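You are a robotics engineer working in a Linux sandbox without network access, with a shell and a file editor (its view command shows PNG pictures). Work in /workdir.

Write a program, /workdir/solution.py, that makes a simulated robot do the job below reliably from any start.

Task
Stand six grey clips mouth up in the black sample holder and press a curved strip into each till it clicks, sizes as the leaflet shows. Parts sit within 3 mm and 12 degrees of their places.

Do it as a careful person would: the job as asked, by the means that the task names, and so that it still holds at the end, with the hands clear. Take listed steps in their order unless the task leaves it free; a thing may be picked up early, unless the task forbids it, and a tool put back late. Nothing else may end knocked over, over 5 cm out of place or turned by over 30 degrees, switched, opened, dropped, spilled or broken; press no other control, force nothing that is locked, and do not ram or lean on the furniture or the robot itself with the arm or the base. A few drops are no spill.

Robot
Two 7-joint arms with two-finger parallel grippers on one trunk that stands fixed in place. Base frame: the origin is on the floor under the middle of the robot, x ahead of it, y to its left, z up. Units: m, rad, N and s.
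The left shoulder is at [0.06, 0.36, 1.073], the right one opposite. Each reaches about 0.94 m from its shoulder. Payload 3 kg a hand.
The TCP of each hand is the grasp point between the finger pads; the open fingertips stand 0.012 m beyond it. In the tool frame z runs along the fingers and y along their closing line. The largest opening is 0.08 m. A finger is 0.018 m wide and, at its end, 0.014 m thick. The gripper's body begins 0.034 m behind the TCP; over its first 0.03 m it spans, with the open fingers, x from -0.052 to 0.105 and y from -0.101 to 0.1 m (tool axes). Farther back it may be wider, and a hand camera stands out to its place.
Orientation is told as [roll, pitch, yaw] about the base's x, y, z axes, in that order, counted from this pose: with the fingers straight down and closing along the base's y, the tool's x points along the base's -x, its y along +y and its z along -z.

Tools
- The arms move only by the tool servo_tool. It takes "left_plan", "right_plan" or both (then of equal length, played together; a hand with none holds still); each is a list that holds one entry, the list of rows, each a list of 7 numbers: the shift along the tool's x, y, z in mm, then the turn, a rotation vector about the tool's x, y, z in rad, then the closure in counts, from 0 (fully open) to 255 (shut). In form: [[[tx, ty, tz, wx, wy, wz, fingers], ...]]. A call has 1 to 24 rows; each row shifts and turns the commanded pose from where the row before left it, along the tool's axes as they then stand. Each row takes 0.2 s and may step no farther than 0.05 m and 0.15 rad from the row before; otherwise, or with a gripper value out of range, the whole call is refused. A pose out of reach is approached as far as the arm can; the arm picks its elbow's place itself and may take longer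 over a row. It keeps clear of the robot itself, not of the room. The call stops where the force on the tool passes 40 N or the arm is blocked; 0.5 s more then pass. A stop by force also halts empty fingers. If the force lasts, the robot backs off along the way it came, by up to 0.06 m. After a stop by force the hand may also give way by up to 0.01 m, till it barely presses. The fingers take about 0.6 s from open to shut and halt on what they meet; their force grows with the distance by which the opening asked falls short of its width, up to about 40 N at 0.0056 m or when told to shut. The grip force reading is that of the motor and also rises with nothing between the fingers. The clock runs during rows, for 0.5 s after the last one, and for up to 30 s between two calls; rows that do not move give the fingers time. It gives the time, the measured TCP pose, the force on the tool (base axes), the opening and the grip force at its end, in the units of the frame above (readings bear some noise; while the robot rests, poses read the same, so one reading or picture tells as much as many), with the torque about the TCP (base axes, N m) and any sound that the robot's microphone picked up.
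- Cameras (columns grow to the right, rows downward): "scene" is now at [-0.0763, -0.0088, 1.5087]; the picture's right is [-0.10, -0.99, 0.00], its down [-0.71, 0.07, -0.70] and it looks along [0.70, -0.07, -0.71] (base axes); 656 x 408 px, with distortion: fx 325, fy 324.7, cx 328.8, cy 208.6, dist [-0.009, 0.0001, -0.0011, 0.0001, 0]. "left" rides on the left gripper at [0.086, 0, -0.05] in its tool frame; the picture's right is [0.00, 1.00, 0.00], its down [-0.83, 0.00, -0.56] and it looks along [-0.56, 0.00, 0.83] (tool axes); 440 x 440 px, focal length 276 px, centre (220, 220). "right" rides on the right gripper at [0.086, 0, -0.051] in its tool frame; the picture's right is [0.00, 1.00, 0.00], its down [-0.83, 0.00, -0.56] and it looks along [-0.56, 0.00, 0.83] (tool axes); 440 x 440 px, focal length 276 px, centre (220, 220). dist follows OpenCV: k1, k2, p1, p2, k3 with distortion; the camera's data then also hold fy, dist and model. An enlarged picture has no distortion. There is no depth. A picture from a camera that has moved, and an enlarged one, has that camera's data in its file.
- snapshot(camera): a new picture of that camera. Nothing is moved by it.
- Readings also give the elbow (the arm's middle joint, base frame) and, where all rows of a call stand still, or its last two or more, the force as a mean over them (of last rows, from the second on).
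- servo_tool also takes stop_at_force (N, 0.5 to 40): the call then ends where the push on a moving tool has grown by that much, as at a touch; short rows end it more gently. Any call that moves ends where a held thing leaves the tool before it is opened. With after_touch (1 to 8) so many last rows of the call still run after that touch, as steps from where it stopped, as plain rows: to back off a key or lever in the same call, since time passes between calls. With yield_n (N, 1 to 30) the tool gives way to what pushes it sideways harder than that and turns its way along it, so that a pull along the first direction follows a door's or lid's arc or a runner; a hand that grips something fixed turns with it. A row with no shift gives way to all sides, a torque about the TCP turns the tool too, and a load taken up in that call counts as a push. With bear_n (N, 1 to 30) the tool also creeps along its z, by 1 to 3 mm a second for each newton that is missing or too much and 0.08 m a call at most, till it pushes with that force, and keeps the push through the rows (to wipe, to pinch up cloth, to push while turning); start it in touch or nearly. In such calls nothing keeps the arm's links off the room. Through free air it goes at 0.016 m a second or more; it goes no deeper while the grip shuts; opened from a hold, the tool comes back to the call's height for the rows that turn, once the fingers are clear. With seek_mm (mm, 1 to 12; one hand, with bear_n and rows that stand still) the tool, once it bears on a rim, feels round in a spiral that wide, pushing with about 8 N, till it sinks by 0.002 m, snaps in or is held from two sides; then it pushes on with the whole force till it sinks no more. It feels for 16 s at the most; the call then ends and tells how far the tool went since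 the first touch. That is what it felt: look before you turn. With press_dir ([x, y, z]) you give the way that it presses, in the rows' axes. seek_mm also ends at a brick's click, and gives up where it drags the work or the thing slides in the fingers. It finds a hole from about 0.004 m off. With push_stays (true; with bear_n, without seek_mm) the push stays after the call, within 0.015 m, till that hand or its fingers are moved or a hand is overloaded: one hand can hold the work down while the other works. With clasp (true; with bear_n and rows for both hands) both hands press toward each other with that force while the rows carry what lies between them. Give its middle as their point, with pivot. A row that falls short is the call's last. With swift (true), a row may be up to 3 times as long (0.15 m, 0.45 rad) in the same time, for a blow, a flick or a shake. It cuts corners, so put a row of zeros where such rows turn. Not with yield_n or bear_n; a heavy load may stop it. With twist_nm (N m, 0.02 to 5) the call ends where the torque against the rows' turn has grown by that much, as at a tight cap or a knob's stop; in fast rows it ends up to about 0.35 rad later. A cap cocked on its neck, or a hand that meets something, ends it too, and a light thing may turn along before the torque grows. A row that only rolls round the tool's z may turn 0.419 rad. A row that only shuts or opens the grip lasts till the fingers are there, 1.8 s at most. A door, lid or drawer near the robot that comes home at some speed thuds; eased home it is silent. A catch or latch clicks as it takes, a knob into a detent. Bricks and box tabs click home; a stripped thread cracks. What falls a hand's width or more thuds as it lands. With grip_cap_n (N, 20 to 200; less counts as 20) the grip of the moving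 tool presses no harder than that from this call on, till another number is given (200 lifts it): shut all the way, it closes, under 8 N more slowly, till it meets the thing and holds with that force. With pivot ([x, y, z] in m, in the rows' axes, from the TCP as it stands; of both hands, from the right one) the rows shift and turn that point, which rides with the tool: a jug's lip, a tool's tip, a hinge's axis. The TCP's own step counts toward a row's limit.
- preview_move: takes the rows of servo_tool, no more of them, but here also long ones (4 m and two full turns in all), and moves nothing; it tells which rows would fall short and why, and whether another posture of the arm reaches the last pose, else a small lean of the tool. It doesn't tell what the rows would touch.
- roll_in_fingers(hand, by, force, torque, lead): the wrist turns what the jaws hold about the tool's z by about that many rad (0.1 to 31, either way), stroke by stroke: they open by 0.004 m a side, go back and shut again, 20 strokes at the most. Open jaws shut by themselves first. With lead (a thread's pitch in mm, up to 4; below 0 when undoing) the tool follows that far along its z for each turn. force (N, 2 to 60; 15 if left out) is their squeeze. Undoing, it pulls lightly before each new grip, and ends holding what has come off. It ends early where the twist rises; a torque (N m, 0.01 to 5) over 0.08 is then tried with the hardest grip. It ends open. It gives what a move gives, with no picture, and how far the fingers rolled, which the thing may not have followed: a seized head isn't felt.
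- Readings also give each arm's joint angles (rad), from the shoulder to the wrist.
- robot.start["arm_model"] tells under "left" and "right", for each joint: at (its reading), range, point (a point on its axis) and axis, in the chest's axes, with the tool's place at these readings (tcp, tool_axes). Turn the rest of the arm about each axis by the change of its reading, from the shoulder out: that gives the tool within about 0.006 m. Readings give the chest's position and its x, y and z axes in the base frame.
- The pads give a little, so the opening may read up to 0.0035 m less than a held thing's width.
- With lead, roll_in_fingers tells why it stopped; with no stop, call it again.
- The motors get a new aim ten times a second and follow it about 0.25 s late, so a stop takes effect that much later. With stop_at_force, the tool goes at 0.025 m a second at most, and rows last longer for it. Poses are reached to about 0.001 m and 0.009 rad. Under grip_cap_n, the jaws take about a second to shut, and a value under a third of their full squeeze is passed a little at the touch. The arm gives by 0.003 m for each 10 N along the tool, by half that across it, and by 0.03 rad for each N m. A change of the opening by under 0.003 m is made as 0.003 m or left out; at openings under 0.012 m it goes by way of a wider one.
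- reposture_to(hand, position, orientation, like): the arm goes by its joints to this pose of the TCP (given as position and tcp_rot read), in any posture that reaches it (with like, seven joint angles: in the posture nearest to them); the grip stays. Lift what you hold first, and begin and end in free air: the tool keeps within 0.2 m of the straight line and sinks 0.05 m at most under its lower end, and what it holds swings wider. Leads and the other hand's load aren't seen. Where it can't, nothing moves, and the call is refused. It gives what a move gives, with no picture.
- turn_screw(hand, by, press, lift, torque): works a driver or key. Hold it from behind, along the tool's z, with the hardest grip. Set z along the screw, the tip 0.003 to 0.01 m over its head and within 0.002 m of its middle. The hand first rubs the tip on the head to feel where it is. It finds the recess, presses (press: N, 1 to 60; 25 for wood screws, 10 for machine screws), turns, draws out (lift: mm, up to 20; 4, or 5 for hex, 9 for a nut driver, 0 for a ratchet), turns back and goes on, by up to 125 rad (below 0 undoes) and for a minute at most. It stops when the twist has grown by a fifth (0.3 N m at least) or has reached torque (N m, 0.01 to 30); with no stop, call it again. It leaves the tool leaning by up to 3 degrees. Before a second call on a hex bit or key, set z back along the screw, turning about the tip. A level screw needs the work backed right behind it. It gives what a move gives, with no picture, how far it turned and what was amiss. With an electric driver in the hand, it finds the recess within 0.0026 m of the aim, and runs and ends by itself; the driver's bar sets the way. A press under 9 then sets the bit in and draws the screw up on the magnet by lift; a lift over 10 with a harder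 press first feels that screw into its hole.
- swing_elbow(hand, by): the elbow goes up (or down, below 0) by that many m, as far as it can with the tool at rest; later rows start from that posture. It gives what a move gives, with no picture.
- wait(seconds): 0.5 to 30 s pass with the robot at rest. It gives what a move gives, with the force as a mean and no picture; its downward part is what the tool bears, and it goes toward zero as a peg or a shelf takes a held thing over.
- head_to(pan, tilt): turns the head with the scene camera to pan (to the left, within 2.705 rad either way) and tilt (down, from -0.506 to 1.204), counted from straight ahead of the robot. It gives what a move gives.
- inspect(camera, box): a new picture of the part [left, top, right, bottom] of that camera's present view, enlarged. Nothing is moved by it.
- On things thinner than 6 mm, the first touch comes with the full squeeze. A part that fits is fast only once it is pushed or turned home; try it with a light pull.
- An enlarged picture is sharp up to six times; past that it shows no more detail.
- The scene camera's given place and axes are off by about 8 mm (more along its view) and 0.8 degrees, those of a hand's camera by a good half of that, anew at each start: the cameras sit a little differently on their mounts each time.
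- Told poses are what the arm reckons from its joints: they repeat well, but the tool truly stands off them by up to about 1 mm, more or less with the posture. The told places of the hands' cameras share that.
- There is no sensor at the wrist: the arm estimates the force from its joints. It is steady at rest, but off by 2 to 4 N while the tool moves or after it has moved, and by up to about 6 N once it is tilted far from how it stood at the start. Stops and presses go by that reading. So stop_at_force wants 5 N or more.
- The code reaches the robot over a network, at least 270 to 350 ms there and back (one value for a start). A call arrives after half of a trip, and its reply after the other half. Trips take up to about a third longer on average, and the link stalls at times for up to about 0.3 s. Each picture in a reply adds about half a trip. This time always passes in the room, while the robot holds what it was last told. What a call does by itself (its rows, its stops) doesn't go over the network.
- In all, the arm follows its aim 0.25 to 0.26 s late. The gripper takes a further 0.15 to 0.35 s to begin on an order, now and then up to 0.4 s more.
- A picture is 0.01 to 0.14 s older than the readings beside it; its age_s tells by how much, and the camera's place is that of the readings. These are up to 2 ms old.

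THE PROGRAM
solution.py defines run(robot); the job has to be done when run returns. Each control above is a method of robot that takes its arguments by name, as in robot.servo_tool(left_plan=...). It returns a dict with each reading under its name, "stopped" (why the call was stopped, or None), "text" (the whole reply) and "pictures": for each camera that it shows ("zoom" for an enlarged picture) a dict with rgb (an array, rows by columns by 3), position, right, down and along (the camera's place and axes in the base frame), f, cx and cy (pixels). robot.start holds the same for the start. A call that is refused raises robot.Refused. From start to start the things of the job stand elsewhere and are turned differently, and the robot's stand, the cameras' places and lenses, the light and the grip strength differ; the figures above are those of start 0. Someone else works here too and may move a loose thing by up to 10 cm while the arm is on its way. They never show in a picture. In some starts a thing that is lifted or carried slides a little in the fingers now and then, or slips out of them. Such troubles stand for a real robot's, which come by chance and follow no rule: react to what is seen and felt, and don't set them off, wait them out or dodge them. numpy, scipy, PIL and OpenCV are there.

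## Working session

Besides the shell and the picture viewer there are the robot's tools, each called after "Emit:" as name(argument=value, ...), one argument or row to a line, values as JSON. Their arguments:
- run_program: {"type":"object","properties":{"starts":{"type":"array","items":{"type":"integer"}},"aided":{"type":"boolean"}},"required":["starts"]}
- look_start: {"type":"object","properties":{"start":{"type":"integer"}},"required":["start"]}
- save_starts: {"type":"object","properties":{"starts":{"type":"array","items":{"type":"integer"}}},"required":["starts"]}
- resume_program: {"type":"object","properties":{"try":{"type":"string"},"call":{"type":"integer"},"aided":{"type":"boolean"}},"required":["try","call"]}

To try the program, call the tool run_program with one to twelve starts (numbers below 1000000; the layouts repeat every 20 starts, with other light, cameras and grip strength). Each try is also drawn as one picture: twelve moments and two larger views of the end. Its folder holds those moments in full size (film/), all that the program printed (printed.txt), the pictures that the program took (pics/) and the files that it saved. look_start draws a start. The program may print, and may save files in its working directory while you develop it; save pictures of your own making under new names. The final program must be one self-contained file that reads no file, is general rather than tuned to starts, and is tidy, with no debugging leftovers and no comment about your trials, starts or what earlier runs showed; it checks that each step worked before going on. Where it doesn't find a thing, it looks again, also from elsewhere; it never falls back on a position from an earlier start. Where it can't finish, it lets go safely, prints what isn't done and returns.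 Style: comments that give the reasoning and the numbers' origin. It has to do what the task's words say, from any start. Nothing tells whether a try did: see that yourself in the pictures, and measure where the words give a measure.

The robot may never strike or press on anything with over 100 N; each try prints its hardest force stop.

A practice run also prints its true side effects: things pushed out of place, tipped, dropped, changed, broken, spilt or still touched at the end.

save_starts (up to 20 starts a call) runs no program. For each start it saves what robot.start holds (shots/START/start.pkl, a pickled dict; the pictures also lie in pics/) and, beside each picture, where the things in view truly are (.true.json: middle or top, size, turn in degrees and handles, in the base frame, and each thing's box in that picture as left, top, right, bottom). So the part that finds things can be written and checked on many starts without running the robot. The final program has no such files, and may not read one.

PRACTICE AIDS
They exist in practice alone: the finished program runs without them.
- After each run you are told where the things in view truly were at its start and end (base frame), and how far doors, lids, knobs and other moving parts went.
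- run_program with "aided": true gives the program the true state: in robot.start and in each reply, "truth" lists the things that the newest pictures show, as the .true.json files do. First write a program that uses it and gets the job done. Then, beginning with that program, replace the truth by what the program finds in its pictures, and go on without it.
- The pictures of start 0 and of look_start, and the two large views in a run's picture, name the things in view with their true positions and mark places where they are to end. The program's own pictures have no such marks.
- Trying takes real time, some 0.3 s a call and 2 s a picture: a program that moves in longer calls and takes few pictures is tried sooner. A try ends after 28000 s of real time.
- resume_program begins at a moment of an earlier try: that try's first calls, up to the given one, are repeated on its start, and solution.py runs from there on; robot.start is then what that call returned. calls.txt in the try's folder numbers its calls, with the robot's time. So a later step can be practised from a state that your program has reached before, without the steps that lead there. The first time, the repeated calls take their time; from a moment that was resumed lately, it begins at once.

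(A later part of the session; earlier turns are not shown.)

```bash
cd /workdir; wc -l src/*; cat src/a_geometry.py src/b_shapes.py
```

```text
  148 src/a_geometry.py
  156 src/b_shapes.py
  223 src/c_vision.py
  169 src/d_arm.py
  197 src/e_bench.py
  169 src/f_worker.py
  146 src/g_survey.py
  147 src/h_plan.py
  269 src/i_job.py
 1624 total
import collections
import contextlib
import copy
import heapq
import itertools

import cv2
import numpy as np
from scipy.spatial.transform import Rotation

UP = np.array([0.0, 0.0, 1.0])


class Setback(Exception):
    """A step has not worked. It may work after a fresh look."""


# ---------------------------------------------------------------------------
# Poses: 4 x 4 matrices
# ---------------------------------------------------------------------------

def pose(position=(0, 0, 0), rotation=np.eye(3)):
    frame = np.eye(4)
    frame[:3, :3], frame[:3, 3] = rotation, position
    return frame


def turn(x=0.0, y=0.0, z=0.0):
    """The rotation matrix of a rotation vector in degrees."""
    return cv2.Rodrigues(np.radians(np.array([x, y, z], float)))[0]


def inverse(frame):
    return pose(-frame[:3, 3] @ frame[:3, :3], frame[:3, :3].T)


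def apply(frame, points):
    return np.asarray(points, float) @ frame[:3, :3].T + frame[:3, 3]


def nudged(frame, change):
    """The frame shifted along and turned about its own axes by six numbers."""
    return frame @ pose(change[:3], turn(*change[3:]))


def turned(frame, pivot, angles):
    """The frame turned about a point by a rotation vector, both in its own axes."""
    return frame @ pose(pivot, turn(*angles)) @ pose(-pivot)


def raised(frame, height):
    return pose(height * UP) @ frame


def difference(frame, other):
    """The six numbers that nudge frame onto other."""
    change = inverse(frame) @ other
    return np.r_[change[:3, 3], Rotation.from_matrix(change[:3, :3]).as_rotvec(degrees=True)]


def angle_between(frame, other):
    return np.linalg.norm(difference(frame, other)[3:])


def unit(vectors):
    return vectors / np.maximum(np.linalg.norm(vectors, axis=-1, keepdims=True), 1e-9)


def heading(vector):
    return np.degrees(np.arctan2(vector[1], vector[0]))


def wrapped(angle):
    return (angle + 180) % 360 - 180


def robust_solve(residuals, start, spread, noise, rounds=3):
    """Gauss-Newton with Cauchy weights. The unknowns are tied to zero by their spread."""
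    values, spread = np.array(start, float), np.asarray(spread, float)
    steps = np.eye(len(values)) * 0.01
    for _ in range(rounds):
        errors = residuals(values)
        slopes = np.column_stack([(residuals(values + step) - errors) / 0.01 for step in steps])
        scale = max(noise, 1.5 * np.median(abs(errors)))
        weighted = slopes.T / (scale ** 2 + errors ** 2)
        values -= np.linalg.solve(weighted @ slopes + np.diag(spread ** -2),
                                  weighted @ errors + values / spread ** 2)
    return values


# ---------------------------------------------------------------------------
# Solids: arrays of boxes, each box as its middle and three half edges
# ---------------------------------------------------------------------------

def boxes(*spans):
    """The solid of boxes that span (x0, x1, y0, y1, z0, z1)."""
    limits = np.array(spans, float).reshape(-1, 3, 2)
    halves = abs(limits[..., 1] - limits[..., 0]) / 2
    return np.concatenate([limits.mean(2)[:, None], halves[:, :, None] * np.eye(3)], axis=1)


NOTHING = boxes()


def placed(frame, solid):
    moved = solid @ frame[:3, :3].T
    moved[:, 0] += frame[:3, 3]
    return moved


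def grown(solid, margin):
    return np.concatenate([solid[:, :1], solid[:, 1:] + margin * unit(solid[:, 1:])], axis=1)


def corners(solid):
    return solid[:, :1] + np.array(list(itertools.product((-1, 1), repeat=3))) @ solid[:, 1:]


def box_coordinates(points, solid):
    """Each point in each box's own measure, which runs from -1 to 1 inside the box. The axes are [xyz, box, point]."""
    scaled = (solid[:, 1:] / (solid[:, 1:] ** 2).sum(2, keepdims=True)).transpose(1, 0, 2)
    return scaled @ points.T - (scaled * solid[:, 0]).sum(2, keepdims=True)


def inside(points, solid):
    return (abs(box_coordinates(points, solid)) < 1).all(0).any(0)


def in_sight(points, eye, solid):
    """Which points are seen from the eye past the solid (the slab test)."""
    start = box_coordinates(points, solid).astype(np.float32)
    slowness = 1 / (box_coordinates(eye[None], solid).astype(np.float32) - start + np.float32(1e-9))
    centre, half = -start * slowness, abs(slowness)
    crossed = np.minimum((centre + half).min(0), 1) - np.maximum((centre - half).max(0), 0)
    return crossed.max(0, initial=0) * np.linalg.norm(eye - points, axis=1) < 0.03


def clearance(one, other, enough=12.0):
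    """The least gap between two solids, up to enough, by their separating axes; it errs on the low side."""
    apart = abs(one[:, None, 0] - other[:, 0]) - abs(one[:, None, 1:]).sum(2) - abs(other[:, 1:]).sum(1)
    near, close = np.nonzero(apart.max(2) < enough)
    a, b = one[near], other[close]
    crossed = np.cross(a[:, 1:, None], b[:, None, 1:]).reshape(-1, 9, 3)
    axes = unit(np.concatenate([a[:, 1:], b[:, 1:], crossed], axis=1))
    spans = abs(np.concatenate([a[:, :1] - b[:, :1], a[:, 1:], b[:, 1:]], axis=1) @ axes.transpose(0, 2, 1))
    return (spans[:, 0] - spans[:, 1:].sum(1)).max(1).min(initial=enough)


# ---------------------------------------------------------------------------
# The things' shapes, measured in enlarged pictures from several sides
# ---------------------------------------------------------------------------

# A way to grip a part: the closing line, the width, points (one per square mm) that the pads can press on,
# and how far up from the fingertips the hold must reach.
Pinch = collections.namedtuple('Pinch', 'line width touch depth', defaults=[2.0])


class Shape:
    """Points and tangents along a thing's edges, and the solid that it fills."""

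    def __init__(self, points, tangents, solid=NOTHING):
        self.points, self.tangents, self.solid, self.hull = points, tangents, solid, solid
        self.middle = (points.min(0) + points.max(0)) / 2
        self.radius = np.linalg.norm(points - self.middle, axis=1).max()

    def edges(self, eye):
        seen = in_sight(self.points, eye, self.solid)
        return self.points[seen], self.tangents[seen]


def along_lines(lines, spacing):
    """Points and tangents along the (start, end) lines."""
    points, tangents = [], []
    for start, end in np.array(lines, float):
        count = max(1, int(np.linalg.norm(end - start) / spacing))
        points.append(start + np.outer((np.arange(count) + 0.5) / count, end - start))
        tangents.append(np.tile(unit(end - start), (count, 1)))
    return np.vstack(points), np.vstack(tangents)


def box_edges(spacing, *spans):
    """Points, tangents and solid of boxes put together. An edge has one or three quarters round it filled."""
    solid, signs = boxes(*spans), list(itertools.product((-1, 1), repeat=2))
    lines = []
    for box, axis, (a, b) in itertools.product(solid, range(3), signs):
        half, second, third = np.roll(box[1:], axis, axis=0)
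        lines.append(box[0] + a * second + b * third + [-half, half])
    points, tangents = along_lines(lines, spacing)
    filled = sum(inside(points + 0.07 * (a * np.roll(tangents, 1, 1) + b * np.roll(tangents, 2, 1)), solid)
                 for a, b in signs)
    return points[filled % 2 == 1], tangents[filled % 2 == 1], solid


def mirrored(*spans):
    return [span for x0, x1, *rest in spans for span in ((x0, x1, *rest), (-x1, -x0, *rest))]


class ClipShape(Shape):
    """The origin is under the foot, x runs along the clip, z up to its mouth; the slotted face looks to -y.

    Like a strip it has: pinches, the first being the one to fit it with; for that, the tool's grip_point on it,
    the free_foot that the fingers must leave bare and the twist (degrees) by which it may turn between the pads;
    its rests, as (tips still needed, side up), and the fall that it may have onto one of them;
    and flips, the turns after which it looks nearly the same.
    """

    name, size = 'clip', np.array([14.4, 4.4, 13.9])
    grip_point, free_foot, twist, fall = np.array([0, 0, 13.5]), 7.3, 20, 0.0
    rests = [(0, UP), *[(1, side * axis) for axis in np.eye(3)[:2] for side in (-1, 1)], (2, -UP)]
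    flips = [turn(y=quarters) @ turn(z=half) for quarters in range(0, 360, 90) for half in (0, 180)][1:]

    def __init__(self):
        super().__init__(*box_edges(
            0.5,
            *mirrored((5.87, 7.2, -2.2, 2.2, 0, 13.9),           # end posts
                      (3.85, 4.6, -1.72, 1.72, 0.55, 13.35),     # guides of the strip
                      (4.6, 5.87, -1.63, 1.63, 0.17, 1.43),      # bridges between them
                      (4.6, 5.87, -1.63, 1.63, 12.47, 13.73),
                      (2.17, 3.85, -1.72, -0.95, 1.94, 11.96)),  # outer ribs
            (-1.23, 1.23, -1.72, -0.95, 1.94, 11.96),            # middle rib
            (-3.85, 3.85, -1.72, -0.95, 11.96, 13.22),           # bars over and under the slots
            (-3.85, 3.85, -1.72, -0.95, 0.68, 1.94),
            (-3.85, 3.85, -0.95, 1.72, 0.68, 1.46),              # floor
            (-3.85, 3.85, 0.95, 1.72, 4.7, 9.77)))               # band across the back
        self.hull = boxes((-7.2, 7.2, -2.2, 2.2, 0, 13.9))
        cells = np.mgrid[-6.5:7, -1.5:2, 0.45:13.9].reshape(3, -1).T
        self.pinches = [Pinch(-axis, width, np.unique(cells + np.outer((self.middle - cells) @ axis, axis), axis=0))
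                        for axis, width in zip(np.eye(3), self.size)]


class StripShape(Shape):
    """A straight foot and an arc. The origin is at the foot's end, z runs up it, the arc bends to +x."""

    WIDTH, THICKNESS, STRAIGHT, BEVEL = 7.4, 1.2, 12.0, 0.3
    grip_point, free_foot, twist, fall = np.array([2.2, 0, 22.0]), 15.8, 0, 10.0

    def __init__(self, name, bend_radius, sweep):
        self.name, self.bend_radius = name, bend_radius
        self.length = self.STRAIGHT + bend_radius * np.radians(sweep)
        middle, tangent, normal = self.profile((np.arange(8) + 0.5) / 8 * self.length)
        side = np.array([0.0, 1.0, 0.0])
        across = np.tile(side * self.WIDTH / 2, (8, 1))
        super().__init__(np.vstack([middle + across, middle - across]), np.vstack([tangent, tangent]),
                         np.stack([middle, normal * self.THICKNESS / 2, across, tangent * self.length / 16], 1))
        line = self.profile(np.linspace(0, self.length, int(2 * self.length)))[0]
        chord, bulge = line[-1], np.cross(unit(line[-1]), side)
        # By its edges; or, once it has fallen on an edge, from end to end or by the faces of its foot.
        self.pinches = [Pinch(side, self.WIDTH, line),
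                        Pinch(unit(chord), np.linalg.norm(chord) + 0.8,
                              chord / 2 + np.outer(np.linspace(-3.6, 3.6, 24), side), 4.0),
                        Pinch(np.array([1.0, 0, 0]), self.THICKNESS, np.mgrid[0:1, -3:4, 0.5:12].reshape(3, -1).T)]
        self.rests = [(0, bulge), (1, side), (1, -side), (2, -bulge)]
        self.flips = [turn(*180 * bulge)]

    def profile(self, lengths):
        """The middle line's points, tangents and outward normals at lengths from the foot."""
        bend = np.maximum(lengths - self.STRAIGHT, 0) / self.bend_radius
        sin, cos, zero = np.sin(bend), np.cos(bend), np.zeros_like(bend)
        rise = np.minimum(lengths, self.STRAIGHT) + self.bend_radius * sin
        return np.c_[self.bend_radius * (1 - cos), zero, rise], np.c_[sin, zero, cos], np.c_[-cos, zero, sin]

    def edges(self, eye):
        """The outline from the eye: the outermost corners of each cross section and of both ends."""
        half_width, half_thick, across = self.WIDTH / 2, self.THICKNESS / 2, np.array([0.0, 1.0, 0.0])
        middle, tangent, normal = self.profile(np.arange(0.6, self.length - 0.5, 0.5))
        corners = np.array([(a * (half_width - cut), b * (half_thick - self.BEVEL + cut))
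                            for a in (-1, 1) for b in (-1, 1) for cut in (0, self.BEVEL)])
        section = corners[None, :, :1] * across + corners[None, :, 1:] * normal[:, None]
        sideways = np.einsum('ijk,ik->ij', section, np.cross(tangent, eye - middle))
        rows = np.arange(len(middle))
        points = [middle + section[rows, pick(sideways, axis=1)] for pick in (np.argmin, np.argmax)]
        tangents = [tangent, tangent]
        for end, way, face, outward in zip(*self.profile(np.array([0, self.length])), (-1, 1)):
            side = -np.sign((eye - end) @ face) * np.sign((eye - end) @ way * outward)
            points.append(end + side * half_thick * face + np.outer(np.linspace(-2.8, 2.8, 16), across))
            tangents.append(np.tile(across, (16, 1)))
        return np.vstack(points), np.vstack(tangents)


CLIP = ClipShape()
STRIPS = [StripShape('short strip', 22.5, 66), StripShape('medium strip', 27.7, 80),
          StripShape('long strip', 33.8, 98)]
SHAPES = [CLIP, *STRIPS]

# Holder and racks: the origin is on top of the plate amid the row of six, y runs along the row.
ROW = 90.0 - 36.0 * np.arange(6)
HOLDER_HEIGHT, RACK_HEIGHT, SOCKET_HEIGHT = 8.0, 6.0, 5.8
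SOCKETS = [(-5.6, 5.6, y - 10.6, y + 10.6, 0, SOCKET_HEIGHT) for y in ROW]
SOCKET = Shape(*box_edges(0.7, (-5.6, 5.6, -10.6, 10.6, 0, SOCKET_HEIGHT)))
HOLDER = Shape(*box_edges(2.0, (-25.5, 19.5, -116, 116, -HOLDER_HEIGHT, 0), *SOCKETS,
                          (-12, 12, 116, 139, -HOLDER_HEIGHT, -4), (-12, 12, -139, -116, -HOLDER_HEIGHT, -4)))
HOLDER.hull = np.vstack([HOLDER.solid, boxes((-4.7, 4.7, 124, 134, -4, 0), (-4.7, 4.7, -134, -124, -4, 0))])
CLIP_RACK = Shape(*box_edges(2.0, (-12, 12, -108, 108, -RACK_HEIGHT, 0), *SOCKETS))
STRIP_RACK = Shape(*box_edges(2.0, (-14, 14, -108.5, 108.5, -RACK_HEIGHT, 0),
                              *[(-4, 4, y - 7.3, y + 7.3, 0, 7) for y in ROW]))


def resting(shape, up, spot):
    """The frame of a part that rests on the spot with this side up."""
    rotation = Rotation.align_vectors([UP], [up])[0].as_matrix()
    middle = rotation @ shape.middle
    return pose(spot - [middle[0], middle[1], (corners(shape.hull) @ up).min()], rotation)
```

```bash
cd /workdir; cat src/c_vision.py src/d_arm.py
```

```text
# ---------------------------------------------------------------------------
# Pictures, and fitting shapes to their edges
# ---------------------------------------------------------------------------

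GAMMA = 2.6  # undoing this tone curve puts a blurred edge's steepest point on the true edge

Match = collections.namedtuple('Match', 'evidence support shape frame')


class Picture:
    """A picture and its camera's frame. blockers is the solid that may stand in its view."""

    def __init__(self, shot, mount=np.zeros(6), blockers=NOTHING):
        axes = Rotation.from_matrix(np.column_stack([shot['right'], shot['down'], shot['along']]))
        self.told = pose(1000 * np.array(shot['position']), axes.as_matrix())
        self.frame = nudged(self.told, mount)
        self.focal, self.centre = shot['f'], np.array([shot['cx'], shot['cy']]) - 0.5
        self.rgb = np.asarray(shot['rgb'], np.float32)
        self.blockers, self.maps = blockers, {}

    @property
    def eye(self):
        return self.frame[:3, 3]

    def project(self, points, frame=None):
        local = apply(inverse(self.frame if frame is None else frame), points)
        return self.centre + self.focal * local[..., :2] / np.maximum(local[..., 2:], 1.0)

    def rays(self, pixels):
        flat = (np.asarray(pixels, float) - self.centre) / self.focal
        return np.concatenate([flat, np.ones_like(flat[..., :1])], -1) @ self.frame[:3, :3].T

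    def on_plane(self, pixels, height):
        """Where the pixels' rays meet the level plane at this height."""
        rays = self.rays(pixels)
        return self.eye + rays * (height - self.eye[2]) / rays[..., 2:]

    def contains(self, pixels, margin):
        return ((pixels >= margin) & (pixels < np.array(self.rgb.shape[1::-1]) - margin)).all(-1)

    def sample(self, pixels):
        pixels = pixels.astype(np.float32)
        return cv2.remap(self.rgb, pixels[..., 0], pixels[..., 1], cv2.INTER_CUBIC,
                         borderMode=cv2.BORDER_REPLICATE)

    def covered_by(self, solid):
        mask = np.zeros(self.rgb.shape[:2], np.uint8)
        for pixels in np.round(self.project(corners(solid))).astype(np.int32):
            cv2.fillConvexPoly(mask, cv2.convexHull(pixels), 1)
        return mask > 0

    def outline(self, shape, frame):
        """The shape's visible edge points (in its own frame), their pixels and the edges' normals there."""
        points, tangents = shape.edges(apply(inverse(frame), self.eye))
        world = apply(frame, points)
        pixels = self.project(world)
        seen = self.contains(pixels, 4) & in_sight(world, self.eye, self.blockers)
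        along = unit(self.project(apply(frame, points + 0.1 * tangents)) - pixels)
        return points[seen], pixels[seen], np.c_[-along[:, 1], along[:, 0]][seen]

    def find_edges(self, pixels, normals, reach):
        """The offset along each normal to the likeliest edge within reach, and its slope in grey levels a pixel."""
        if not len(pixels):
            return np.zeros(0), np.zeros(0)
        offsets = np.arange(-np.ceil(reach) - 2.5, np.ceil(reach) + 2.6, 0.5)
        line = pixels[:, None] + offsets[:, None] * normals[:, None]
        sideways = np.c_[-normals[:, 1], normals[:, 0]][:, None]
        profile = np.maximum(sum(self.sample(line + k * sideways) for k in (-1.5, -0.5, 0.5, 1.5)) / 4, 1)
        slope = np.linalg.norm(profile[:, 2:] - profile[:, :-2], axis=2) / np.sqrt(3)
        offsets, rows = offsets[1:-1], np.arange(len(pixels))[:, None]
        peak = (slope >= np.roll(slope, 1, 1)) & (slope >= np.roll(slope, -1, 1)) & (abs(offsets) <= reach)
        merit = peak * np.sqrt(slope) * np.exp(-(offsets / reach) ** 2)
        best = np.clip(np.argmax(merit, 1), 3, len(offsets) - 4)[:, None]
        # The edge's exact place is the centroid of the slope's crest in linear light.
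        light = (profile / 255) ** GAMMA
        crest = (light[:, 2:] - light[:, :-2])[rows, best + np.arange(-3, 4)]
        crest = (crest * crest[:, 3:4] / (light[rows, best + 1] + 0.01)).sum(2)
        crest = np.maximum(crest - 0.4 * crest.max(1, keepdims=True), 0) + 1e-12
        found = (crest * offsets[best + np.arange(-3, 4)]).sum(1) / crest.sum(1)
        return found, (slope * peak)[rows, best][:, 0]


def near_sight_line(solid, point, camera, radius):
    """Those boxes of the solid that can hide anything within radius of the point."""
    along = np.linspace(point, camera[:3, 3], 40)
    return solid[(abs(box_coordinates(along, grown(solid, radius + 5))) < 1).all(0).any(1)]


def blobs(mask):
    """The pixels (column, row) of each connected patch of the mask, largest first."""
    count, labels = cv2.connectedComponents(mask.astype(np.uint8))
    order = np.argsort(-np.bincount(labels.ravel(), minlength=count)[1:])[:40] + 1
    return [np.argwhere(labels == label)[:, ::-1] for label in order]


def opened(mask, size):
    """The mask without what is thinner than size pixels."""
    disc = cv2.getStructuringElement(cv2.MORPH_ELLIPSE, (size, size))
    return cv2.morphologyEx(mask.astype(np.uint8), cv2.MORPH_OPEN, disc) > 0


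def fit(shape, frame, pictures, spread, reaches=(6, 4, 2.5, 2), guess=None):
    """Move the shape from guess onto the pictures' edges, tied to frame by the spread (mm, degrees)."""
    change = np.zeros(6) if guess is None else difference(frame, guess)
    for reach in reaches:
        matches = []
        for picture in pictures:
            points, pixels, normals = picture.outline(shape, nudged(frame, change))
            offsets, slopes = picture.find_edges(pixels, normals, reach)
            good = slopes > 2.5  # above the grain
            matches.append((picture, points[good], (pixels + offsets[:, None] * normals)[good], normals[good]))
        if sum(len(match[1]) for match in matches) < 12:
            break

        def residuals(values):
            place = nudged(frame, values)
            return np.concatenate([((picture.project(apply(place, points)) - found) * normals).sum(1)
                                   for picture, points, found, normals in matches])

        change = robust_solve(residuals, change, spread, 0.5, rounds=2)
    return nudged(frame, change)


def edge_hits(shape, frame, pictures):
    """For each of the shape's visible edge points, how surely (0 to 1) the pictures show it within a pixel."""
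    hits = []
    for picture in pictures:
        _, pixels, normals = picture.outline(shape, frame)
        offsets, slopes = picture.find_edges(pixels, normals, 2)
        hits.append(np.clip(slopes / 3 - 0.5, 0, 1) * (abs(offsets) < 1))
    return np.concatenate(hits)


def support(hits):
    """The share of hits: about 0.85 on a true edge and 0.25 by chance."""
    return hits.sum() / max(len(hits), 20)


def evidence(hits):
    """Hits less misses, which ranks shapes that show more or fewer edges; 0.55 lies between truth and chance."""
    return (hits - 0.55).sum()


def edge_maps(picture, shrink):
    """Edge strength across each of eight directions, levelled so that faint edges count too."""
    if shrink not in picture.maps:
        small = cv2.GaussianBlur(cv2.resize(picture.rgb, None, fx=1 / shrink, fy=1 / shrink,
                                            interpolation=cv2.INTER_AREA), (0, 0), 0.6)
        dx, dy = (cv2.Sobel(small, -1, *order, scale=1 / 8) for order in ((1, 0), (0, 1)))
        across = np.array([np.sqrt(((dx * np.cos(angle) + dy * np.sin(angle)) ** 2).mean(2))
                           for angle in np.arange(8) * np.pi / 8], np.float32)
        along = np.roll(across, 4, axis=0)
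        picture.maps[shrink] = (across ** 2 - along ** 2) / (across ** 2 + along ** 2 + 3.0 ** 2)
    return picture.maps[shrink]


def search(shape, frames, pictures, radius, shrink=2):
    """Slide each frame's outline over the pictures by up to radius mm. Gives the moved frames, best first.

    A frame goes where the pictures' lines of sight meet. With one picture it keeps its height.
    """
    middles = np.array([apply(frame, shape.middle) for frame in frames])
    scores, pulls = np.zeros(len(frames)), np.zeros((len(frames), 3))
    stiffness = np.tile(0.01 * np.outer(UP, UP), (len(frames), 1, 1))
    for picture in pictures:
        span = int(radius * picture.focal / np.linalg.norm(middles[0] - picture.eye) / shrink) + 1
        maps = np.pad(edge_maps(picture, shrink), ((0, 0), (span, span + 1), (span, span + 1)))
        windows = np.lib.stride_tricks.sliding_window_view(maps, (2 * span + 1,) * 2, axis=(1, 2))
        for index, (frame, middle) in enumerate(zip(frames, middles)):
            _, pixels, normals = picture.outline(shape, frame)
            column, row = np.round((pixels + 0.5) / shrink - 0.5).astype(int).T
            direction = np.round(np.arctan2(normals[:, 1], normals[:, 0]) * 8 / np.pi).astype(int) % 8
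            matches = windows[direction, row, column].sum(0) / np.sqrt(max(len(pixels), 20))
            shift = (np.array(np.unravel_index(np.argmax(matches), matches.shape))[::-1] - span) * shrink
            ray = unit(picture.rays(picture.project(middle) + shift))
            across = np.eye(3) - np.outer(ray, ray)
            scores[index] += matches.max()
            stiffness[index] += across
            pulls[index] += across @ (picture.eye - middle)
    moves = np.linalg.solve(stiffness, pulls[..., None])[..., 0]
    return [pose(moves[index]) @ frames[index] for index in np.argsort(-scores)]


def locate(shape, frames, pictures, radius, spread, tries=1, shrink=2):
    """Search from these frames and fit the best few. Gives the best one's support and frame."""
    fits = [fit(shape, frame, pictures, spread) for frame in search(shape, frames, pictures, radius, shrink)[:tries]]
    return max(((support(edge_hits(shape, frame, pictures)), frame) for frame in fits), key=lambda found: found[0])


def tied(picture, shape, frame, radius=3):
    """A copy of the picture, its camera shifted so that it shows the shape at this frame."""
    seen = fit(shape, search(shape, [frame], [picture], radius)[0], [picture], [2, 2, 2, 0.01, 0.01, 0.01], (5, 3, 2))
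    view = copy.copy(picture)
    view.frame = pose((frame - seen)[:3, 3]) @ picture.frame
    return view


def slid(frame, point, eye, rise):
    """The frame moved along the line of sight to a point, so that it rises by this much and looks the same."""
    return pose((point - eye) * rise / (point - eye)[2]) @ frame


def recognise(shape, frames, pictures, radius, slack, tries=1):
    """Like locate, for pictures from several stances, which the arm's error sets a mm or two apart.

    So each picture is tied to the shape, and only the turn (by about slack degrees) has to suit them all.
    Gives a Match for each try, at the mean of the places that the pictures tell.
    """
    ways = unit(np.array([way for way in itertools.product((0, -1, 1), repeat=3) if np.count_nonzero(way) != 2]))
    matches = []
    for frame in search(shape, frames, pictures, radius, shrink=3)[:tries]:
        for step in (0.9, 0.6, 0.4):  # fitting only catches a turn of under 5 degrees, so climb there first
            nearby = [turned(frame, shape.middle, step * slack * way) for way in ways]
            frame = search(shape, nearby, pictures, 3, shrink=3)[0]
        for reaches in ((8, 6, 4), (4, 2.5, 2)):
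            views = [tied(picture, shape, frame) for picture in pictures]
            frame = fit(shape, frame, views, [1, 1, 1, slack, slack, slack], reaches)
        hits = edge_hits(shape, frame, views)
        shift = np.mean([picture.eye - view.eye for picture, view in zip(pictures, views)], axis=0)
        matches.append(Match(evidence(hits), support(hits), shape, pose(shift) @ frame))
    return matches


# ---------------------------------------------------------------------------
# The arm
# ---------------------------------------------------------------------------

FINGERS_DOWN = np.diag([-1.0, 1.0, -1.0])
FULL_OPENING = 80.0
MIDDLE_YAW = 60.0  # the wrist turns about half a turn to either side of this

# The hand in tool axes, from the robot's data and from side views; 1.5 mm more covers its tilt error.
HAND_BODY = grown(np.vstack([
    boxes((-22, 22, -102, 102, -50, -34), (-32, 32, -104, 104, -110, -50),  # gripper
          (-54, -22, -18, 18, -85, -45), (22, 100, -15, 15, -100, -65),     # connector and camera stalk
          (-55, 55, -55, 55, -135, -110), (-90, 90, -90, 90, -300, -135)),  # wrist
    placed(pose([93, 0, -60.5], turn(y=-34)), boxes((-13, 13, -21, 21, -13, 13)))]), 1.5)


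def finger_solid(opening):
    """Each finger as its chamfered tip, its pad and the two steps of its shank."""
    pieces = [(6, 0, 14.5, 9, 12), (9, 0, 14.5, -5, 9), (10, 8, 20.5, -12, -5), (11, 8, 26, -34, -12)]
    return boxes(*[(-half, half, side * (opening / 2 + inner), side * (opening / 2 + outer), top, bottom)
                   for half, inner, outer, top, bottom in pieces for side in (-1, 1)])


def hand_solid(opening):
    return np.vstack([finger_solid(opening), HAND_BODY])


def pad_shape(opening):
    """The lines where the black pads meet the white fingers, and the fingertips' outline."""
    lines = np.array([((9, 9.55, -4), (9, 9.55, 9)), ((-7, 8.35, -5), (7, 8.35, -5)), ((9, 14.4, 0), (9, 14.4, 9)),
                      ((9, 1.5, 10.3), (9, 13, 10.3)), ((-8.3, 1, -5), (-8.3, 7.5, -5))]) + [0, opening / 2, 0]
    return Shape(*along_lines([*lines, *lines * [1, -1, 1]], 0.5))


def tool_frame(stance):
    """The tool at a stance (x, y, z, yaw, pitch, roll). At yaw 0 its camera is nearest the robot; pitch lifts it."""
    yaw, pitch, roll = stance[3:]
    return pose(stance[:3], turn(z=yaw) @ turn(x=roll, y=pitch) @ FINGERS_DOWN)


def stance_of(frame, near_yaw=MIDDLE_YAW):
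    rotation = frame[:3, :3] @ FINGERS_DOWN
    yaw = heading([rotation[0, 0] + rotation[1, 1], rotation[1, 0] - rotation[0, 1]])
    roll, pitch, _ = Rotation.from_matrix(turn(z=-yaw) @ rotation).as_rotvec(degrees=True)
    return np.r_[frame[:3, 3], near_yaw + wrapped(yaw - near_yaw), pitch, roll]


def subdivided(stances, step, swing):
    """The way through these stances in steps of at most step mm and swing degrees."""
    way = [stances[0]]
    for start, end in itertools.pairwise(stances):
        count = max(np.linalg.norm((end - start)[:3]) / step, np.linalg.norm((end - start)[3:]) / swing, 1)
        way.extend(np.linspace(start, end, int(np.ceil(count)) + 1)[1:])
    return way


class Arm:
    """Moves one hand in base coordinates and takes its camera's pictures."""

    def __init__(self, robot, side):
        self.robot, self.side = robot, side
        self._read(robot.start)
        self.aim = stance_of(self.tool)  # rows add to the commanded pose, so it is kept beside the measured one
        self.closure = 0.0
        picture = Picture(robot.start['pictures'][side])
        self.camera, self.focal = inverse(self.tool) @ picture.told, picture.focal
        self.mount = np.zeros(6)  # how the camera truly sits, from its told place

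    def _read(self, reply):
        self.reply = reply
        self.tool = pose(1000 * np.array(reply[self.side + '_position']),
                         Rotation.from_euler('xyz', reply[self.side + '_tcp_rot']).as_matrix() @ FINGERS_DOWN)
        self.opening = 1000 * reply[self.side + '_width']
        self.force = np.array(reply[self.side + '_ft_force'])
        self.heard_snap = 'snap' in str(reply.get('heard'))

    def _plan(self, way):
        steps = [difference(*pair) for pair in itertools.pairwise(map(tool_frame, way))]
        return {self.side + '_plan': [[[*step[:3].tolist(), *np.radians(step[3:]).tolist(), self.closure]
                                       for step in steps]]}

    @property
    def stance(self):
        return stance_of(self.tool, self.aim[3])

    @property
    def fingers(self):
        return placed(self.tool, finger_solid(self.opening))

    def reaches(self, stances):
        way = subdivided([self.aim, *stances], 1000, 120)
        return 'every row is in reach' in self.robot.preview_move(**self._plan(way))['text']

    def follow(self, stances, step=35.0, **options):
        """Go straight through the stances. Gives the reason if the arm was stopped."""
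        way = subdivided([self.aim, *stances], step, 7.5)
        for first in range(0, len(way) - 1, 24):
            leg = way[first:first + 25]
            self._read(self.robot.servo_tool(**self._plan(leg), **options))
            self.aim = leg[-1]
            if self.reply['stopped']:
                self.aim = stance_of(self.tool, leg[len(leg) // 2][3])
                if "on the row's line" in self.reply['stopped']:
                    line = unit(leg[-1][:3] - leg[0][:3])
                    self.aim = np.r_[leg[0][:3] + line * (line @ (self.aim - leg[0])[:3]), leg[-1][3:]]
                return self.reply['stopped']
        return None

    def arrives(self, *stances, step=35.0):
        """Go through free air. Tells whether the tool got there; falling short resets the commanded pose."""
        for way in (stances, stances[-1:]):
            if stopped := self.follow(way, step):
                raise Setback(f'the {self.side} arm was stopped: {stopped}')
            if abs(self.stance - self.aim).max() < 2.5:
                return True
            self.aim = self.stance
        return False

    def go(self, *stances, step=35.0):
        if not self.arrives(*stances, step=step):
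            raise Setback(f'the {self.side} arm does not get to its place')

    def swing_elbow(self, rise):
        self._read(self.robot.swing_elbow(hand=self.side, by=rise / 1000))
        self.aim = self.stance

    def shift(self, offset, step=35.0, **options):
        return self.follow([self.aim + np.r_[offset, 0, 0, 0]], step, **options)

    def seek(self, force, width):
        """Bear down and feel round in a spiral till the load sinks; then push on with this force."""
        self.follow([self.aim] * 2, bear_n=force, seek_mm=width, press_dir=(-self.tool[2, :3]).tolist())
        self.aim = self.stance

    def set_opening(self, opening):
        self.closure = float(255 * (1 - opening / FULL_OPENING))
        self.follow([self.aim], grip_cap_n=40)

    def enlarge(self, box, blockers=NOTHING):
        shot = self.robot.inspect(camera=self.side, box=[int(side) for side in box])['pictures']['zoom']
        return Picture(shot, self.mount, np.vstack([self.fingers, blockers]))

    def close_up(self, point, radius, blockers=NOTHING):
        """An enlarged picture of what lies within radius of the point; 74 pixels is the sharp limit of six times."""
        camera = nudged(self.tool @ self.camera, self.mount)
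        local = apply(inverse(camera), point)
        half = np.clip(round(self.focal * radius / local[2]), 37, 220)
        middle = np.clip(np.round(220 + self.focal * local[:2] / local[2]), half, 440 - half)
        return self.enlarge([*(middle - half), *(middle + half)], near_sight_line(blockers, point, camera, radius))

    def aimed_at(self, point, distance, yaw, pitch):
        """The stance that has the point in the middle of the picture."""
        camera = tool_frame([0, 0, 0, yaw, pitch, 0]) @ self.camera
        return np.r_[point - apply(camera, [0, 0, distance]), yaw, pitch, 0]

    def calibrate_camera(self):
        """The told camera place is millimetres off. The hand's own fingertips show where it truly sits."""
        for opening in (50, 36, 64):
            self.set_opening(opening)
            picture = self.close_up(apply(self.tool, [0, 0, 3]), opening / 2 + 34)
            picture.blockers = NOTHING
            guesses = [raised(self.tool, height) for height in np.arange(-18, 19, 1.5)]
            quality, seen = locate(pad_shape(self.opening), guesses, [picture], 18, [3, 3, 3, 0.3, 0.01, 0.3], 4)
            if quality > 0.75:
                self.mount = difference(picture.told, self.tool @ inverse(seen) @ picture.frame)
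                return
        raise Setback('the hand camera does not see the fingertips')
```

```bash
cd /workdir; cat src/e_bench.py src/f_worker.py
```

```text
# ---------------------------------------------------------------------------
# The bench: where the mat, the holder and the racks are
# ---------------------------------------------------------------------------

USUAL_TABLE_HEIGHT = 750.0  # only to aim the first look; the holder's size then gives the true height
MAT_BORDER = 45.0           # from the blue mat to the table's edge
STRIP_SEAT = 1.0            # height of a strip's end in its clip after the click
LEVEL = [3, 3, 3, 0.02, 0.02, 2]


class Part:
    """A clip or a strip and where it is."""

    def __init__(self, shape, frame, slot=None):
        self.shape, self.frame = shape, frame
        self.slot = slot    # the frame in the rack that a strip comes from
        self.socket = None  # where it has been fitted

    @property
    def middle(self):
        return apply(self.frame, self.shape.middle)

    @property
    def solid(self):
        return placed(self.frame, self.shape.hull)

    @property
    def bottom(self):
        return corners(self.solid)[..., 2].min()

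    @property
    def rest(self):
        """The nearest of its shape's rests."""
        return max(self.shape.rests, key=lambda rest: self.frame[2, :3] @ rest[1])


class Bench:
    """The fixed things, and the loose parts that are known. limits are the table's corners in the holder's frame."""

    def __init__(self, holder, clip_rack, strip_rack, limits):
        self.holder, self.strip_rack, self.limits = holder, strip_rack, limits
        self.parts = []
        self.height, self.yaw = holder[2, 3] - HOLDER_HEIGHT, heading(holder[:3, 0])
        self.fixtures = np.vstack([placed(holder, HOLDER.hull), placed(clip_rack, CLIP_RACK.hull),
                                   placed(strip_rack, STRIP_RACK.hull)])
        (front, right), (back, left), top = *limits, -HOLDER_HEIGHT
        # The leaflet leans back by 30 degrees. The table on the left bears flat things; the one on the right
        # is higher and crowded, so it counts as a wall. The top lies 1 mm low to let the pads work close to it.
        leaflet = placed(pose([back - 3, 0, top], turn(y=30)), boxes((0, 100, -900, 900, 0, 400)))
        self.room = placed(holder, np.vstack([leaflet, boxes(
            (front, back + 300, right, left, top - 60, top - 1),
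            (front - 250, back, left + 5, left + 40, top - 60, top - 1),
            (front - 250, back, left + 40, left + 600, top - 60, top + 12),
            (front - 250, back, right - 300, right - 35, top - 60, top + 300))]))

    def things(self, without=()):
        return np.vstack([self.fixtures, *[part.solid for part in self.parts if part not in without]])

    def obstacles(self, without=()):
        return np.vstack([self.room, self.things(without)])

    def spot(self, x, y):
        """The point on the table at these coordinates of the holder."""
        return apply(self.holder, [x, y, -HOLDER_HEIGHT])

    def covers(self, points, margin):
        local = apply(inverse(self.holder), points)[..., :2]
        return ((local > self.limits[0] + margin) & (local < self.limits[1] - margin)).all(-1)

    def socket(self, index):
        return self.holder @ pose([0, ROW[index], 0])

    def goal(self, shape, index):
        """Where the leaflet wants a part: the clip's slots face the labels and the strip bends away from them."""
        return self.socket(index) @ (pose(rotation=turn(z=-90)) if shape is CLIP else pose(STRIP_SEAT * UP))

    def fitted(self, index, clip):
        """The clip, or else the strip, that has been fitted at this socket."""
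        return next((part for part in self.parts if part.socket == index and (part.shape is CLIP) == clip), None)

    def loose(self, shape):
        return [part for part in self.parts if part.shape is shape and part.socket is None]


def blue(picture):
    hsv = cv2.cvtColor(picture.rgb.astype(np.uint8), cv2.COLOR_RGB2HSV)
    return opened(cv2.inRange(hsv, (85, 70, 50), (110, 255, 255)), 3)


def mat_pixels(picture):
    return next(iter(blobs(blue(picture))), np.zeros((0, 2), int))


def mat_middle(picture):
    """The middle of the blue mat (470 by 275 mm, perhaps half hidden), or None."""
    points = picture.on_plane(mat_pixels(picture), USUAL_TABLE_HEIGHT)
    if len(points) > 300:
        low, high = np.percentile(points, (1, 99), axis=0)
        if 200 < np.linalg.norm(high - low) < 700:
            return (low + high) / 2
    return None


def bars(picture, mask, height):
    """Frames on the mask's patches that are as long and narrow as the holder, x pointing away from the robot."""
    for pixels in blobs(mask)[:6]:
        points = picture.on_plane(pixels, height)
        _, axes = np.linalg.eigh(np.cov(points[:, :2].T) if len(points) > 200 else np.eye(2))
        low, high = np.percentile(points[:, :2] @ axes, (1, 99), axis=0)
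        if 170 < (high - low)[1] < 280 and (high - low)[0] < 75:
            away = axes[:, 0] * np.sign(axes[0, 0])
            yield pose([*axes @ (low + high) / 2, height], turn(z=heading(away)))


def locate_bar(shape, frame, picture, rises=(0,)):
    """Fit the holder or a rack, moving it along the line of sight to try other heights."""
    guesses = [slid(frame, frame[:3, 3], picture.eye, rise) @ pose(rotation=turn(z=yaw))
               for rise in rises for yaw in range(-3, 4)]
    spread = [3, 3, 3 if len(rises) > 1 else 0.01, *LEVEL[3:]]
    return locate(shape, guesses, [picture], 15, spread, tries=3, shrink=1)


def find_rack(shape, picture, holder, nearest, farthest):
    """A rack lies along the holder, between these values of its x. On the blue mat its white is the reddest band."""
    band = np.mgrid[-10:11:2, -100:101:4, 0:1].transpose(1, 2, 3, 0)[:, :, 0]
    frames = [holder @ pose([x, 0, RACK_HEIGHT - HOLDER_HEIGHT]) for x in np.linspace(nearest, farthest, 40)]
    reddest = max(frames, key=lambda frame: picture.sample(picture.project(apply(frame, band)))[..., 0].mean())
    quality, frame = locate_bar(shape, reddest, picture)
    if quality < 0.5:
        raise Setback('a white rack is not found')
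    return frame


def refine_holder(arm, overview, holder):
    """Fit the holder from close by, and tilt the camera about the fingertips till the far view agrees."""
    far_tool, pictures = arm.tool, []
    for y, yaw in ((65, 0), (-65, 30)):
        point = apply(holder, [0, y, 0])
        arm.go(arm.aimed_at(point, 190, heading(holder[:3, 0]) + yaw, 15))
        pictures.append(arm.close_up(point, 75))
    close = holder
    for _ in range(3):
        quality, close = locate(HOLDER, [close], pictures, 12, LEVEL)
        holder = fit(HOLDER, holder, [overview], LEVEL)
        axis = np.cross(*[unit(frame[:3, 3] - far_tool[:3, 3]) for frame in (holder, close)])
        tilt = far_tool @ pose(rotation=turn(*np.degrees(axis) @ far_tool[:3, :3])) @ inverse(far_tool)
        arm.mount, holder = difference(overview.told, tilt @ overview.frame), tilt @ holder
        for picture in (overview, *pictures):
            picture.frame = nudged(picture.told, arm.mount)
    if quality < 0.55:
        raise Setback('the holder is not recognised from close by')
    return pose(close[:3, 3], turn(z=heading(close[:3, 0])))


def read_bench(arm):
    """Make out the bench from a hand that looks down on the whole mat."""
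    picture = arm.enlarge((0, 0, 440, 440))
    mat = mat_pixels(picture)
    if len(mat) < 5000:
        raise Setback('the mat is not in view')
    on_mat = cv2.fillConvexPoly(np.zeros(picture.rgb.shape[:2], np.uint8), cv2.convexHull(mat), 1) > 0
    green = picture.rgb[..., 1]
    black = green < 0.5 * np.median(green[mat[:, 1], mat[:, 0]])  # the holder reads a third of the mat
    found = [locate_bar(HOLDER, frame, picture, range(-48, 49, 8))
             for frame in bars(picture, on_mat & black, USUAL_TABLE_HEIGHT)]
    if not found:
        raise Setback('the black holder is not found')
    holder = refine_holder(arm, picture, max(found, key=lambda result: result[0])[1])
    table = holder[2, 3] - HOLDER_HEIGHT
    local = apply(inverse(holder), picture.on_plane(np.argwhere(on_mat & blue(picture))[:, ::-1], table))[:, :2]
    limits = np.percentile(local, (0.3, 99.7), axis=0) + [[-MAT_BORDER], [MAT_BORDER]]
    limits[1, 0] = np.percentile(local[abs(local[:, 1]) < 100, 0], 99.7)  # the leaflet stands on the mat
    clip_rack = find_rack(CLIP_RACK, picture, holder, -45, limits[0, 0] + MAT_BORDER + 12)
    strip_rack = find_rack(STRIP_RACK, picture, holder, 45, limits[1, 0] - 20)
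    return Bench(holder, clip_rack, strip_rack, limits)


def find_bench(robot, arm):
    """Find the mat with the head, then the rest with the hand; look from elsewhere if that fails."""
    trouble = 'the blue mat is not found'
    for attempt, pan in enumerate((None, 0.0, -0.6, 0.6, -0.3)):
        if pan is not None:
            robot.head_to(pan=pan, tilt=0.8)
        middle = mat_middle(Picture(robot.snapshot(camera='scene')['pictures']['scene']))
        if middle is None:
            continue
        try:
            # From 430 mm the whole mat is in view; aiming 40 mm behind its middle keeps the fingers out of it.
            arm.go(arm.aimed_at(middle + [40, 0, 0], 430 + 15 * attempt, 0, 10 + 3 * attempt))
            arm.calibrate_camera()
            return read_bench(arm)
        except Setback as setback:
            trouble = str(setback)
            arm.go(np.r_[arm.aim[:2], max(arm.aim[2], middle[2] + 280), 0, 0, 0])
    raise Setback(trouble)


# ---------------------------------------------------------------------------
# Moving about the bench, picking and placing
# ---------------------------------------------------------------------------

PLAY = 8.0        # how much wider than a part the fingers open
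HOVER = 35.0      # height over a grip from which the part is looked at once more
TRAVEL_GAP = 8.0  # room kept on long moves
TOUCH = 6.0       # N; the force estimate wanders by up to 4 N
SHUT = 0.15       # an opening up to this means empty fingers
SEEK_PUSH = 10.0  # N that take a part down its socket once the opening is found

# How the hand holds a part: the pinch, and the tool's frame in the part's frame.
Grip = collections.namedtuple('Grip', 'pinch tool')


def at_height(stance, height):
    return np.r_[stance[:2], height, stance[3:]]


def gripping_solid(pinch):
    return np.vstack([finger_solid(pinch.width), hand_solid(pinch.width + PLAY)])


class Worker:
    """The working arm, with what it holds and the bench that it must keep clear of."""

    def __init__(self, arm, bench):
        self.arm, self.bench = arm, bench
        self.part = self.grip = None

    @property
    def held_frame(self):
        return self.arm.tool @ inverse(self.grip.tool)

    def note_held(self, frame):
        """Take this as the held part's true frame."""
        self.part.frame, self.grip = frame, Grip(self.grip.pinch, inverse(frame) @ self.arm.tool)

    def gap(self, stances):
        """The least room along a way, for the hand and its load."""
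        load = placed(inverse(self.grip.tool), self.part.shape.hull) if self.part else NOTHING
        solid, obstacles = np.vstack([hand_solid(self.arm.opening), load]), self.bench.obstacles([self.part])
        return min(clearance(placed(tool_frame(stance), solid), obstacles) for stance in subdivided(stances, 12, 5))

    def route(self, goal):
        """The legs of a way: straight if that is free; else up, across and down, if need be turning amid the bench."""
        start = self.arm.aim
        if self.gap([start, goal]) >= TRAVEL_GAP:
            return [[goal]]
        hub = self.bench.spot(*self.bench.limits.mean(0) - [50, 0])[:2]
        for rise, detour in sorted(itertools.product(range(0, 220, 15), (0, 60)), key=sum):
            ends = [at_height(stance, max(start[2], goal[2]) + rise) for stance in (start, goal)]
            across = [ends[0], *[np.r_[hub, end[2:]] for end in ends if detour], ends[1]]
            if self.gap(across) >= TRAVEL_GAP and self.gap([ends[1], goal]) > 0.5:
                return [[ends[0], *across], [goal]]  # the repeated stance is a pause that keeps the corner sharp
        return None

    def get_to(self, goal):
        """Go to the goal if there is a way. Tells whether there is.

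        Leaning the hand in the arm's own plane can run the wrist into its stop, which the preview doesn't foresee.
        With the hand upright the elbow can be swung aside, and then the wrist rolls round the stop.
        """
        arm = self.arm
        for _ in range(3):
            legs = self.route(goal)
            if legs is None or not arm.reaches(sum(legs, [])):
                return False
            if all(arm.arrives(*leg) for leg in legs):
                self.check_load()
                return True
            self.straighten(elbow_rise=-150)
        return False

    def straighten(self, elbow_rise):
        """Lift the hand clear of everything, set it upright, and swing the elbow."""
        over = at_height(self.arm.aim, max(self.arm.aim[2], self.bench.height + 110))
        self.arm.arrives(over, over, np.r_[over[:4], 0, 0])
        self.arm.swing_elbow(elbow_rise)

    def travel(self, goal):
        if not self.get_to(goal):
            raise Setback('there is no free way for the hand')

    def view(self, point, yaw):
        """Go where the hand camera sees the point from this side. Tells whether there is such a place."""
        stances = [self.arm.aimed_at(point, distance, self.bench.yaw + yaw, pitch)
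                   for distance, pitch in ((160, -8), (190, 0), (230, 12))]
        return any(self.gap([stance]) >= TRAVEL_GAP and self.get_to(stance) for stance in stances)

    def holds(self, pinch):
        """The pads give, so a grip reads about 0.8 mm under the part's width, and up to 3.5 mm on a point."""
        return max(pinch.width - 3.5, SHUT) < self.arm.opening < pinch.width + 1.2

    def check_load(self):
        if self.part and not self.holds(self.grip.pinch):
            raise Setback(f'the {self.part.shape.name} has slipped')

    def lower(self, depth, step=2.0):
        """Go down till something is touched. Gives how far the hand went."""
        start = self.arm.tool[2, 3]
        self.arm.shift(-depth * UP, step, stop_at_force=TOUCH)
        return start - self.arm.tool[2, 3]

    def align(self, tool, point, tolerance):
        """Bring a point (in tool axes) to where it lies at this tool frame. The arm lands on a grid of 1 mm."""
        for _ in range(3):
            error = apply(tool, point) - apply(self.arm.tool, point)
            if (abs(error) < tolerance).all():
                return
            self.arm.shift(np.round(error))

    def pick(self, part, grip):
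        """Look at the part once more from just above it, grip it and lift it."""
        arm = self.arm
        self.travel(stance_of(raised(part.frame @ grip.tool, HOVER)))
        arm.set_opening(grip.pinch.width + PLAY)
        picture = arm.close_up(part.middle, part.shape.radius + 6, self.bench.things([part]))
        spread = np.r_[np.full(3, 2.0), 0.1 + 3 * abs(part.frame[2, :3])]  # it may have slid or turned, not tilted
        guesses = [turned(part.frame, part.shape.middle, yaw * part.frame[2, :3]) for yaw in range(-8, 9, 4)]
        quality, frame = locate(part.shape, guesses, [picture], 5, spread, tries=3)
        middle = apply(frame, part.shape.middle)
        frame = slid(frame, middle, picture.eye, part.middle[2] - middle[2])
        tool = frame @ grip.tool
        if quality < 0.45:
            raise Setback(f'the {part.shape.name} is no longer where it was')
        part.frame, stance = frame, stance_of(tool, arm.aim[3])
        above = max(corners(part.solid)[..., 2].max() - stance[2], 0) + 16
        arm.go(at_height(stance, stance[2] + above), step=12)
        self.align(raised(tool, above), np.zeros(3), 0.7)
        if self.lower(depth := arm.tool[2, 3] - stance[2], step=4) < depth - 2:
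            raise Setback(f'the fingers have met something beside the {part.shape.name}')
        arm.set_opening(0)
        # Closing centres and squares the part; the hand's other errors stay in the grip.
        self.part = part
        self.grip = Grip(grip.pinch, nudged(grip.tool, difference(tool, arm.tool) * [1, 0, 1, 0, 1, 0]))
        if arm.shift(12 * UP, step=4, stop_at_force=15):
            self.release()
            raise Setback(f'the {part.shape.name} does not come up')
        self.check_load()

    def nudge(self, start, end):
        """Push gently with the shut fingertips from one stance to the other."""
        self.travel(at_height(start, start[2] + HOVER))
        self.arm.set_opening(0)
        if self.lower(HOVER, step=4) > HOVER - 2:
            self.arm.follow([end], step=2, stop_at_force=TOUCH + 2)
        self.arm.shift(HOVER * UP, step=10)

    def release(self, lift=30.0):
        """Take the load off the hand, open it and lift it."""
        self.arm.follow([at_height(self.arm.aim, self.arm.tool[2, 3])])
        self.arm.set_opening(self.grip.pinch.width + PLAY)
        self.part = self.grip = None
        self.arm.shift(lift * UP, step=10)

    def put(self, place):
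        """Set the held part down by touch."""
        part, tool = self.part, place @ self.grip.tool
        self.travel(stance_of(raised(tool, 12)))
        self.lower(20)
        if place is part.slot and self.arm.tool[2, 3] > tool[2, 3] + 3:
            self.arm.seek(SEEK_PUSH, 4)
        self.check_load()
        part.frame = place
        self.release()
        self.straighten(elbow_rise=400)  # the posture from which most can be reached
```

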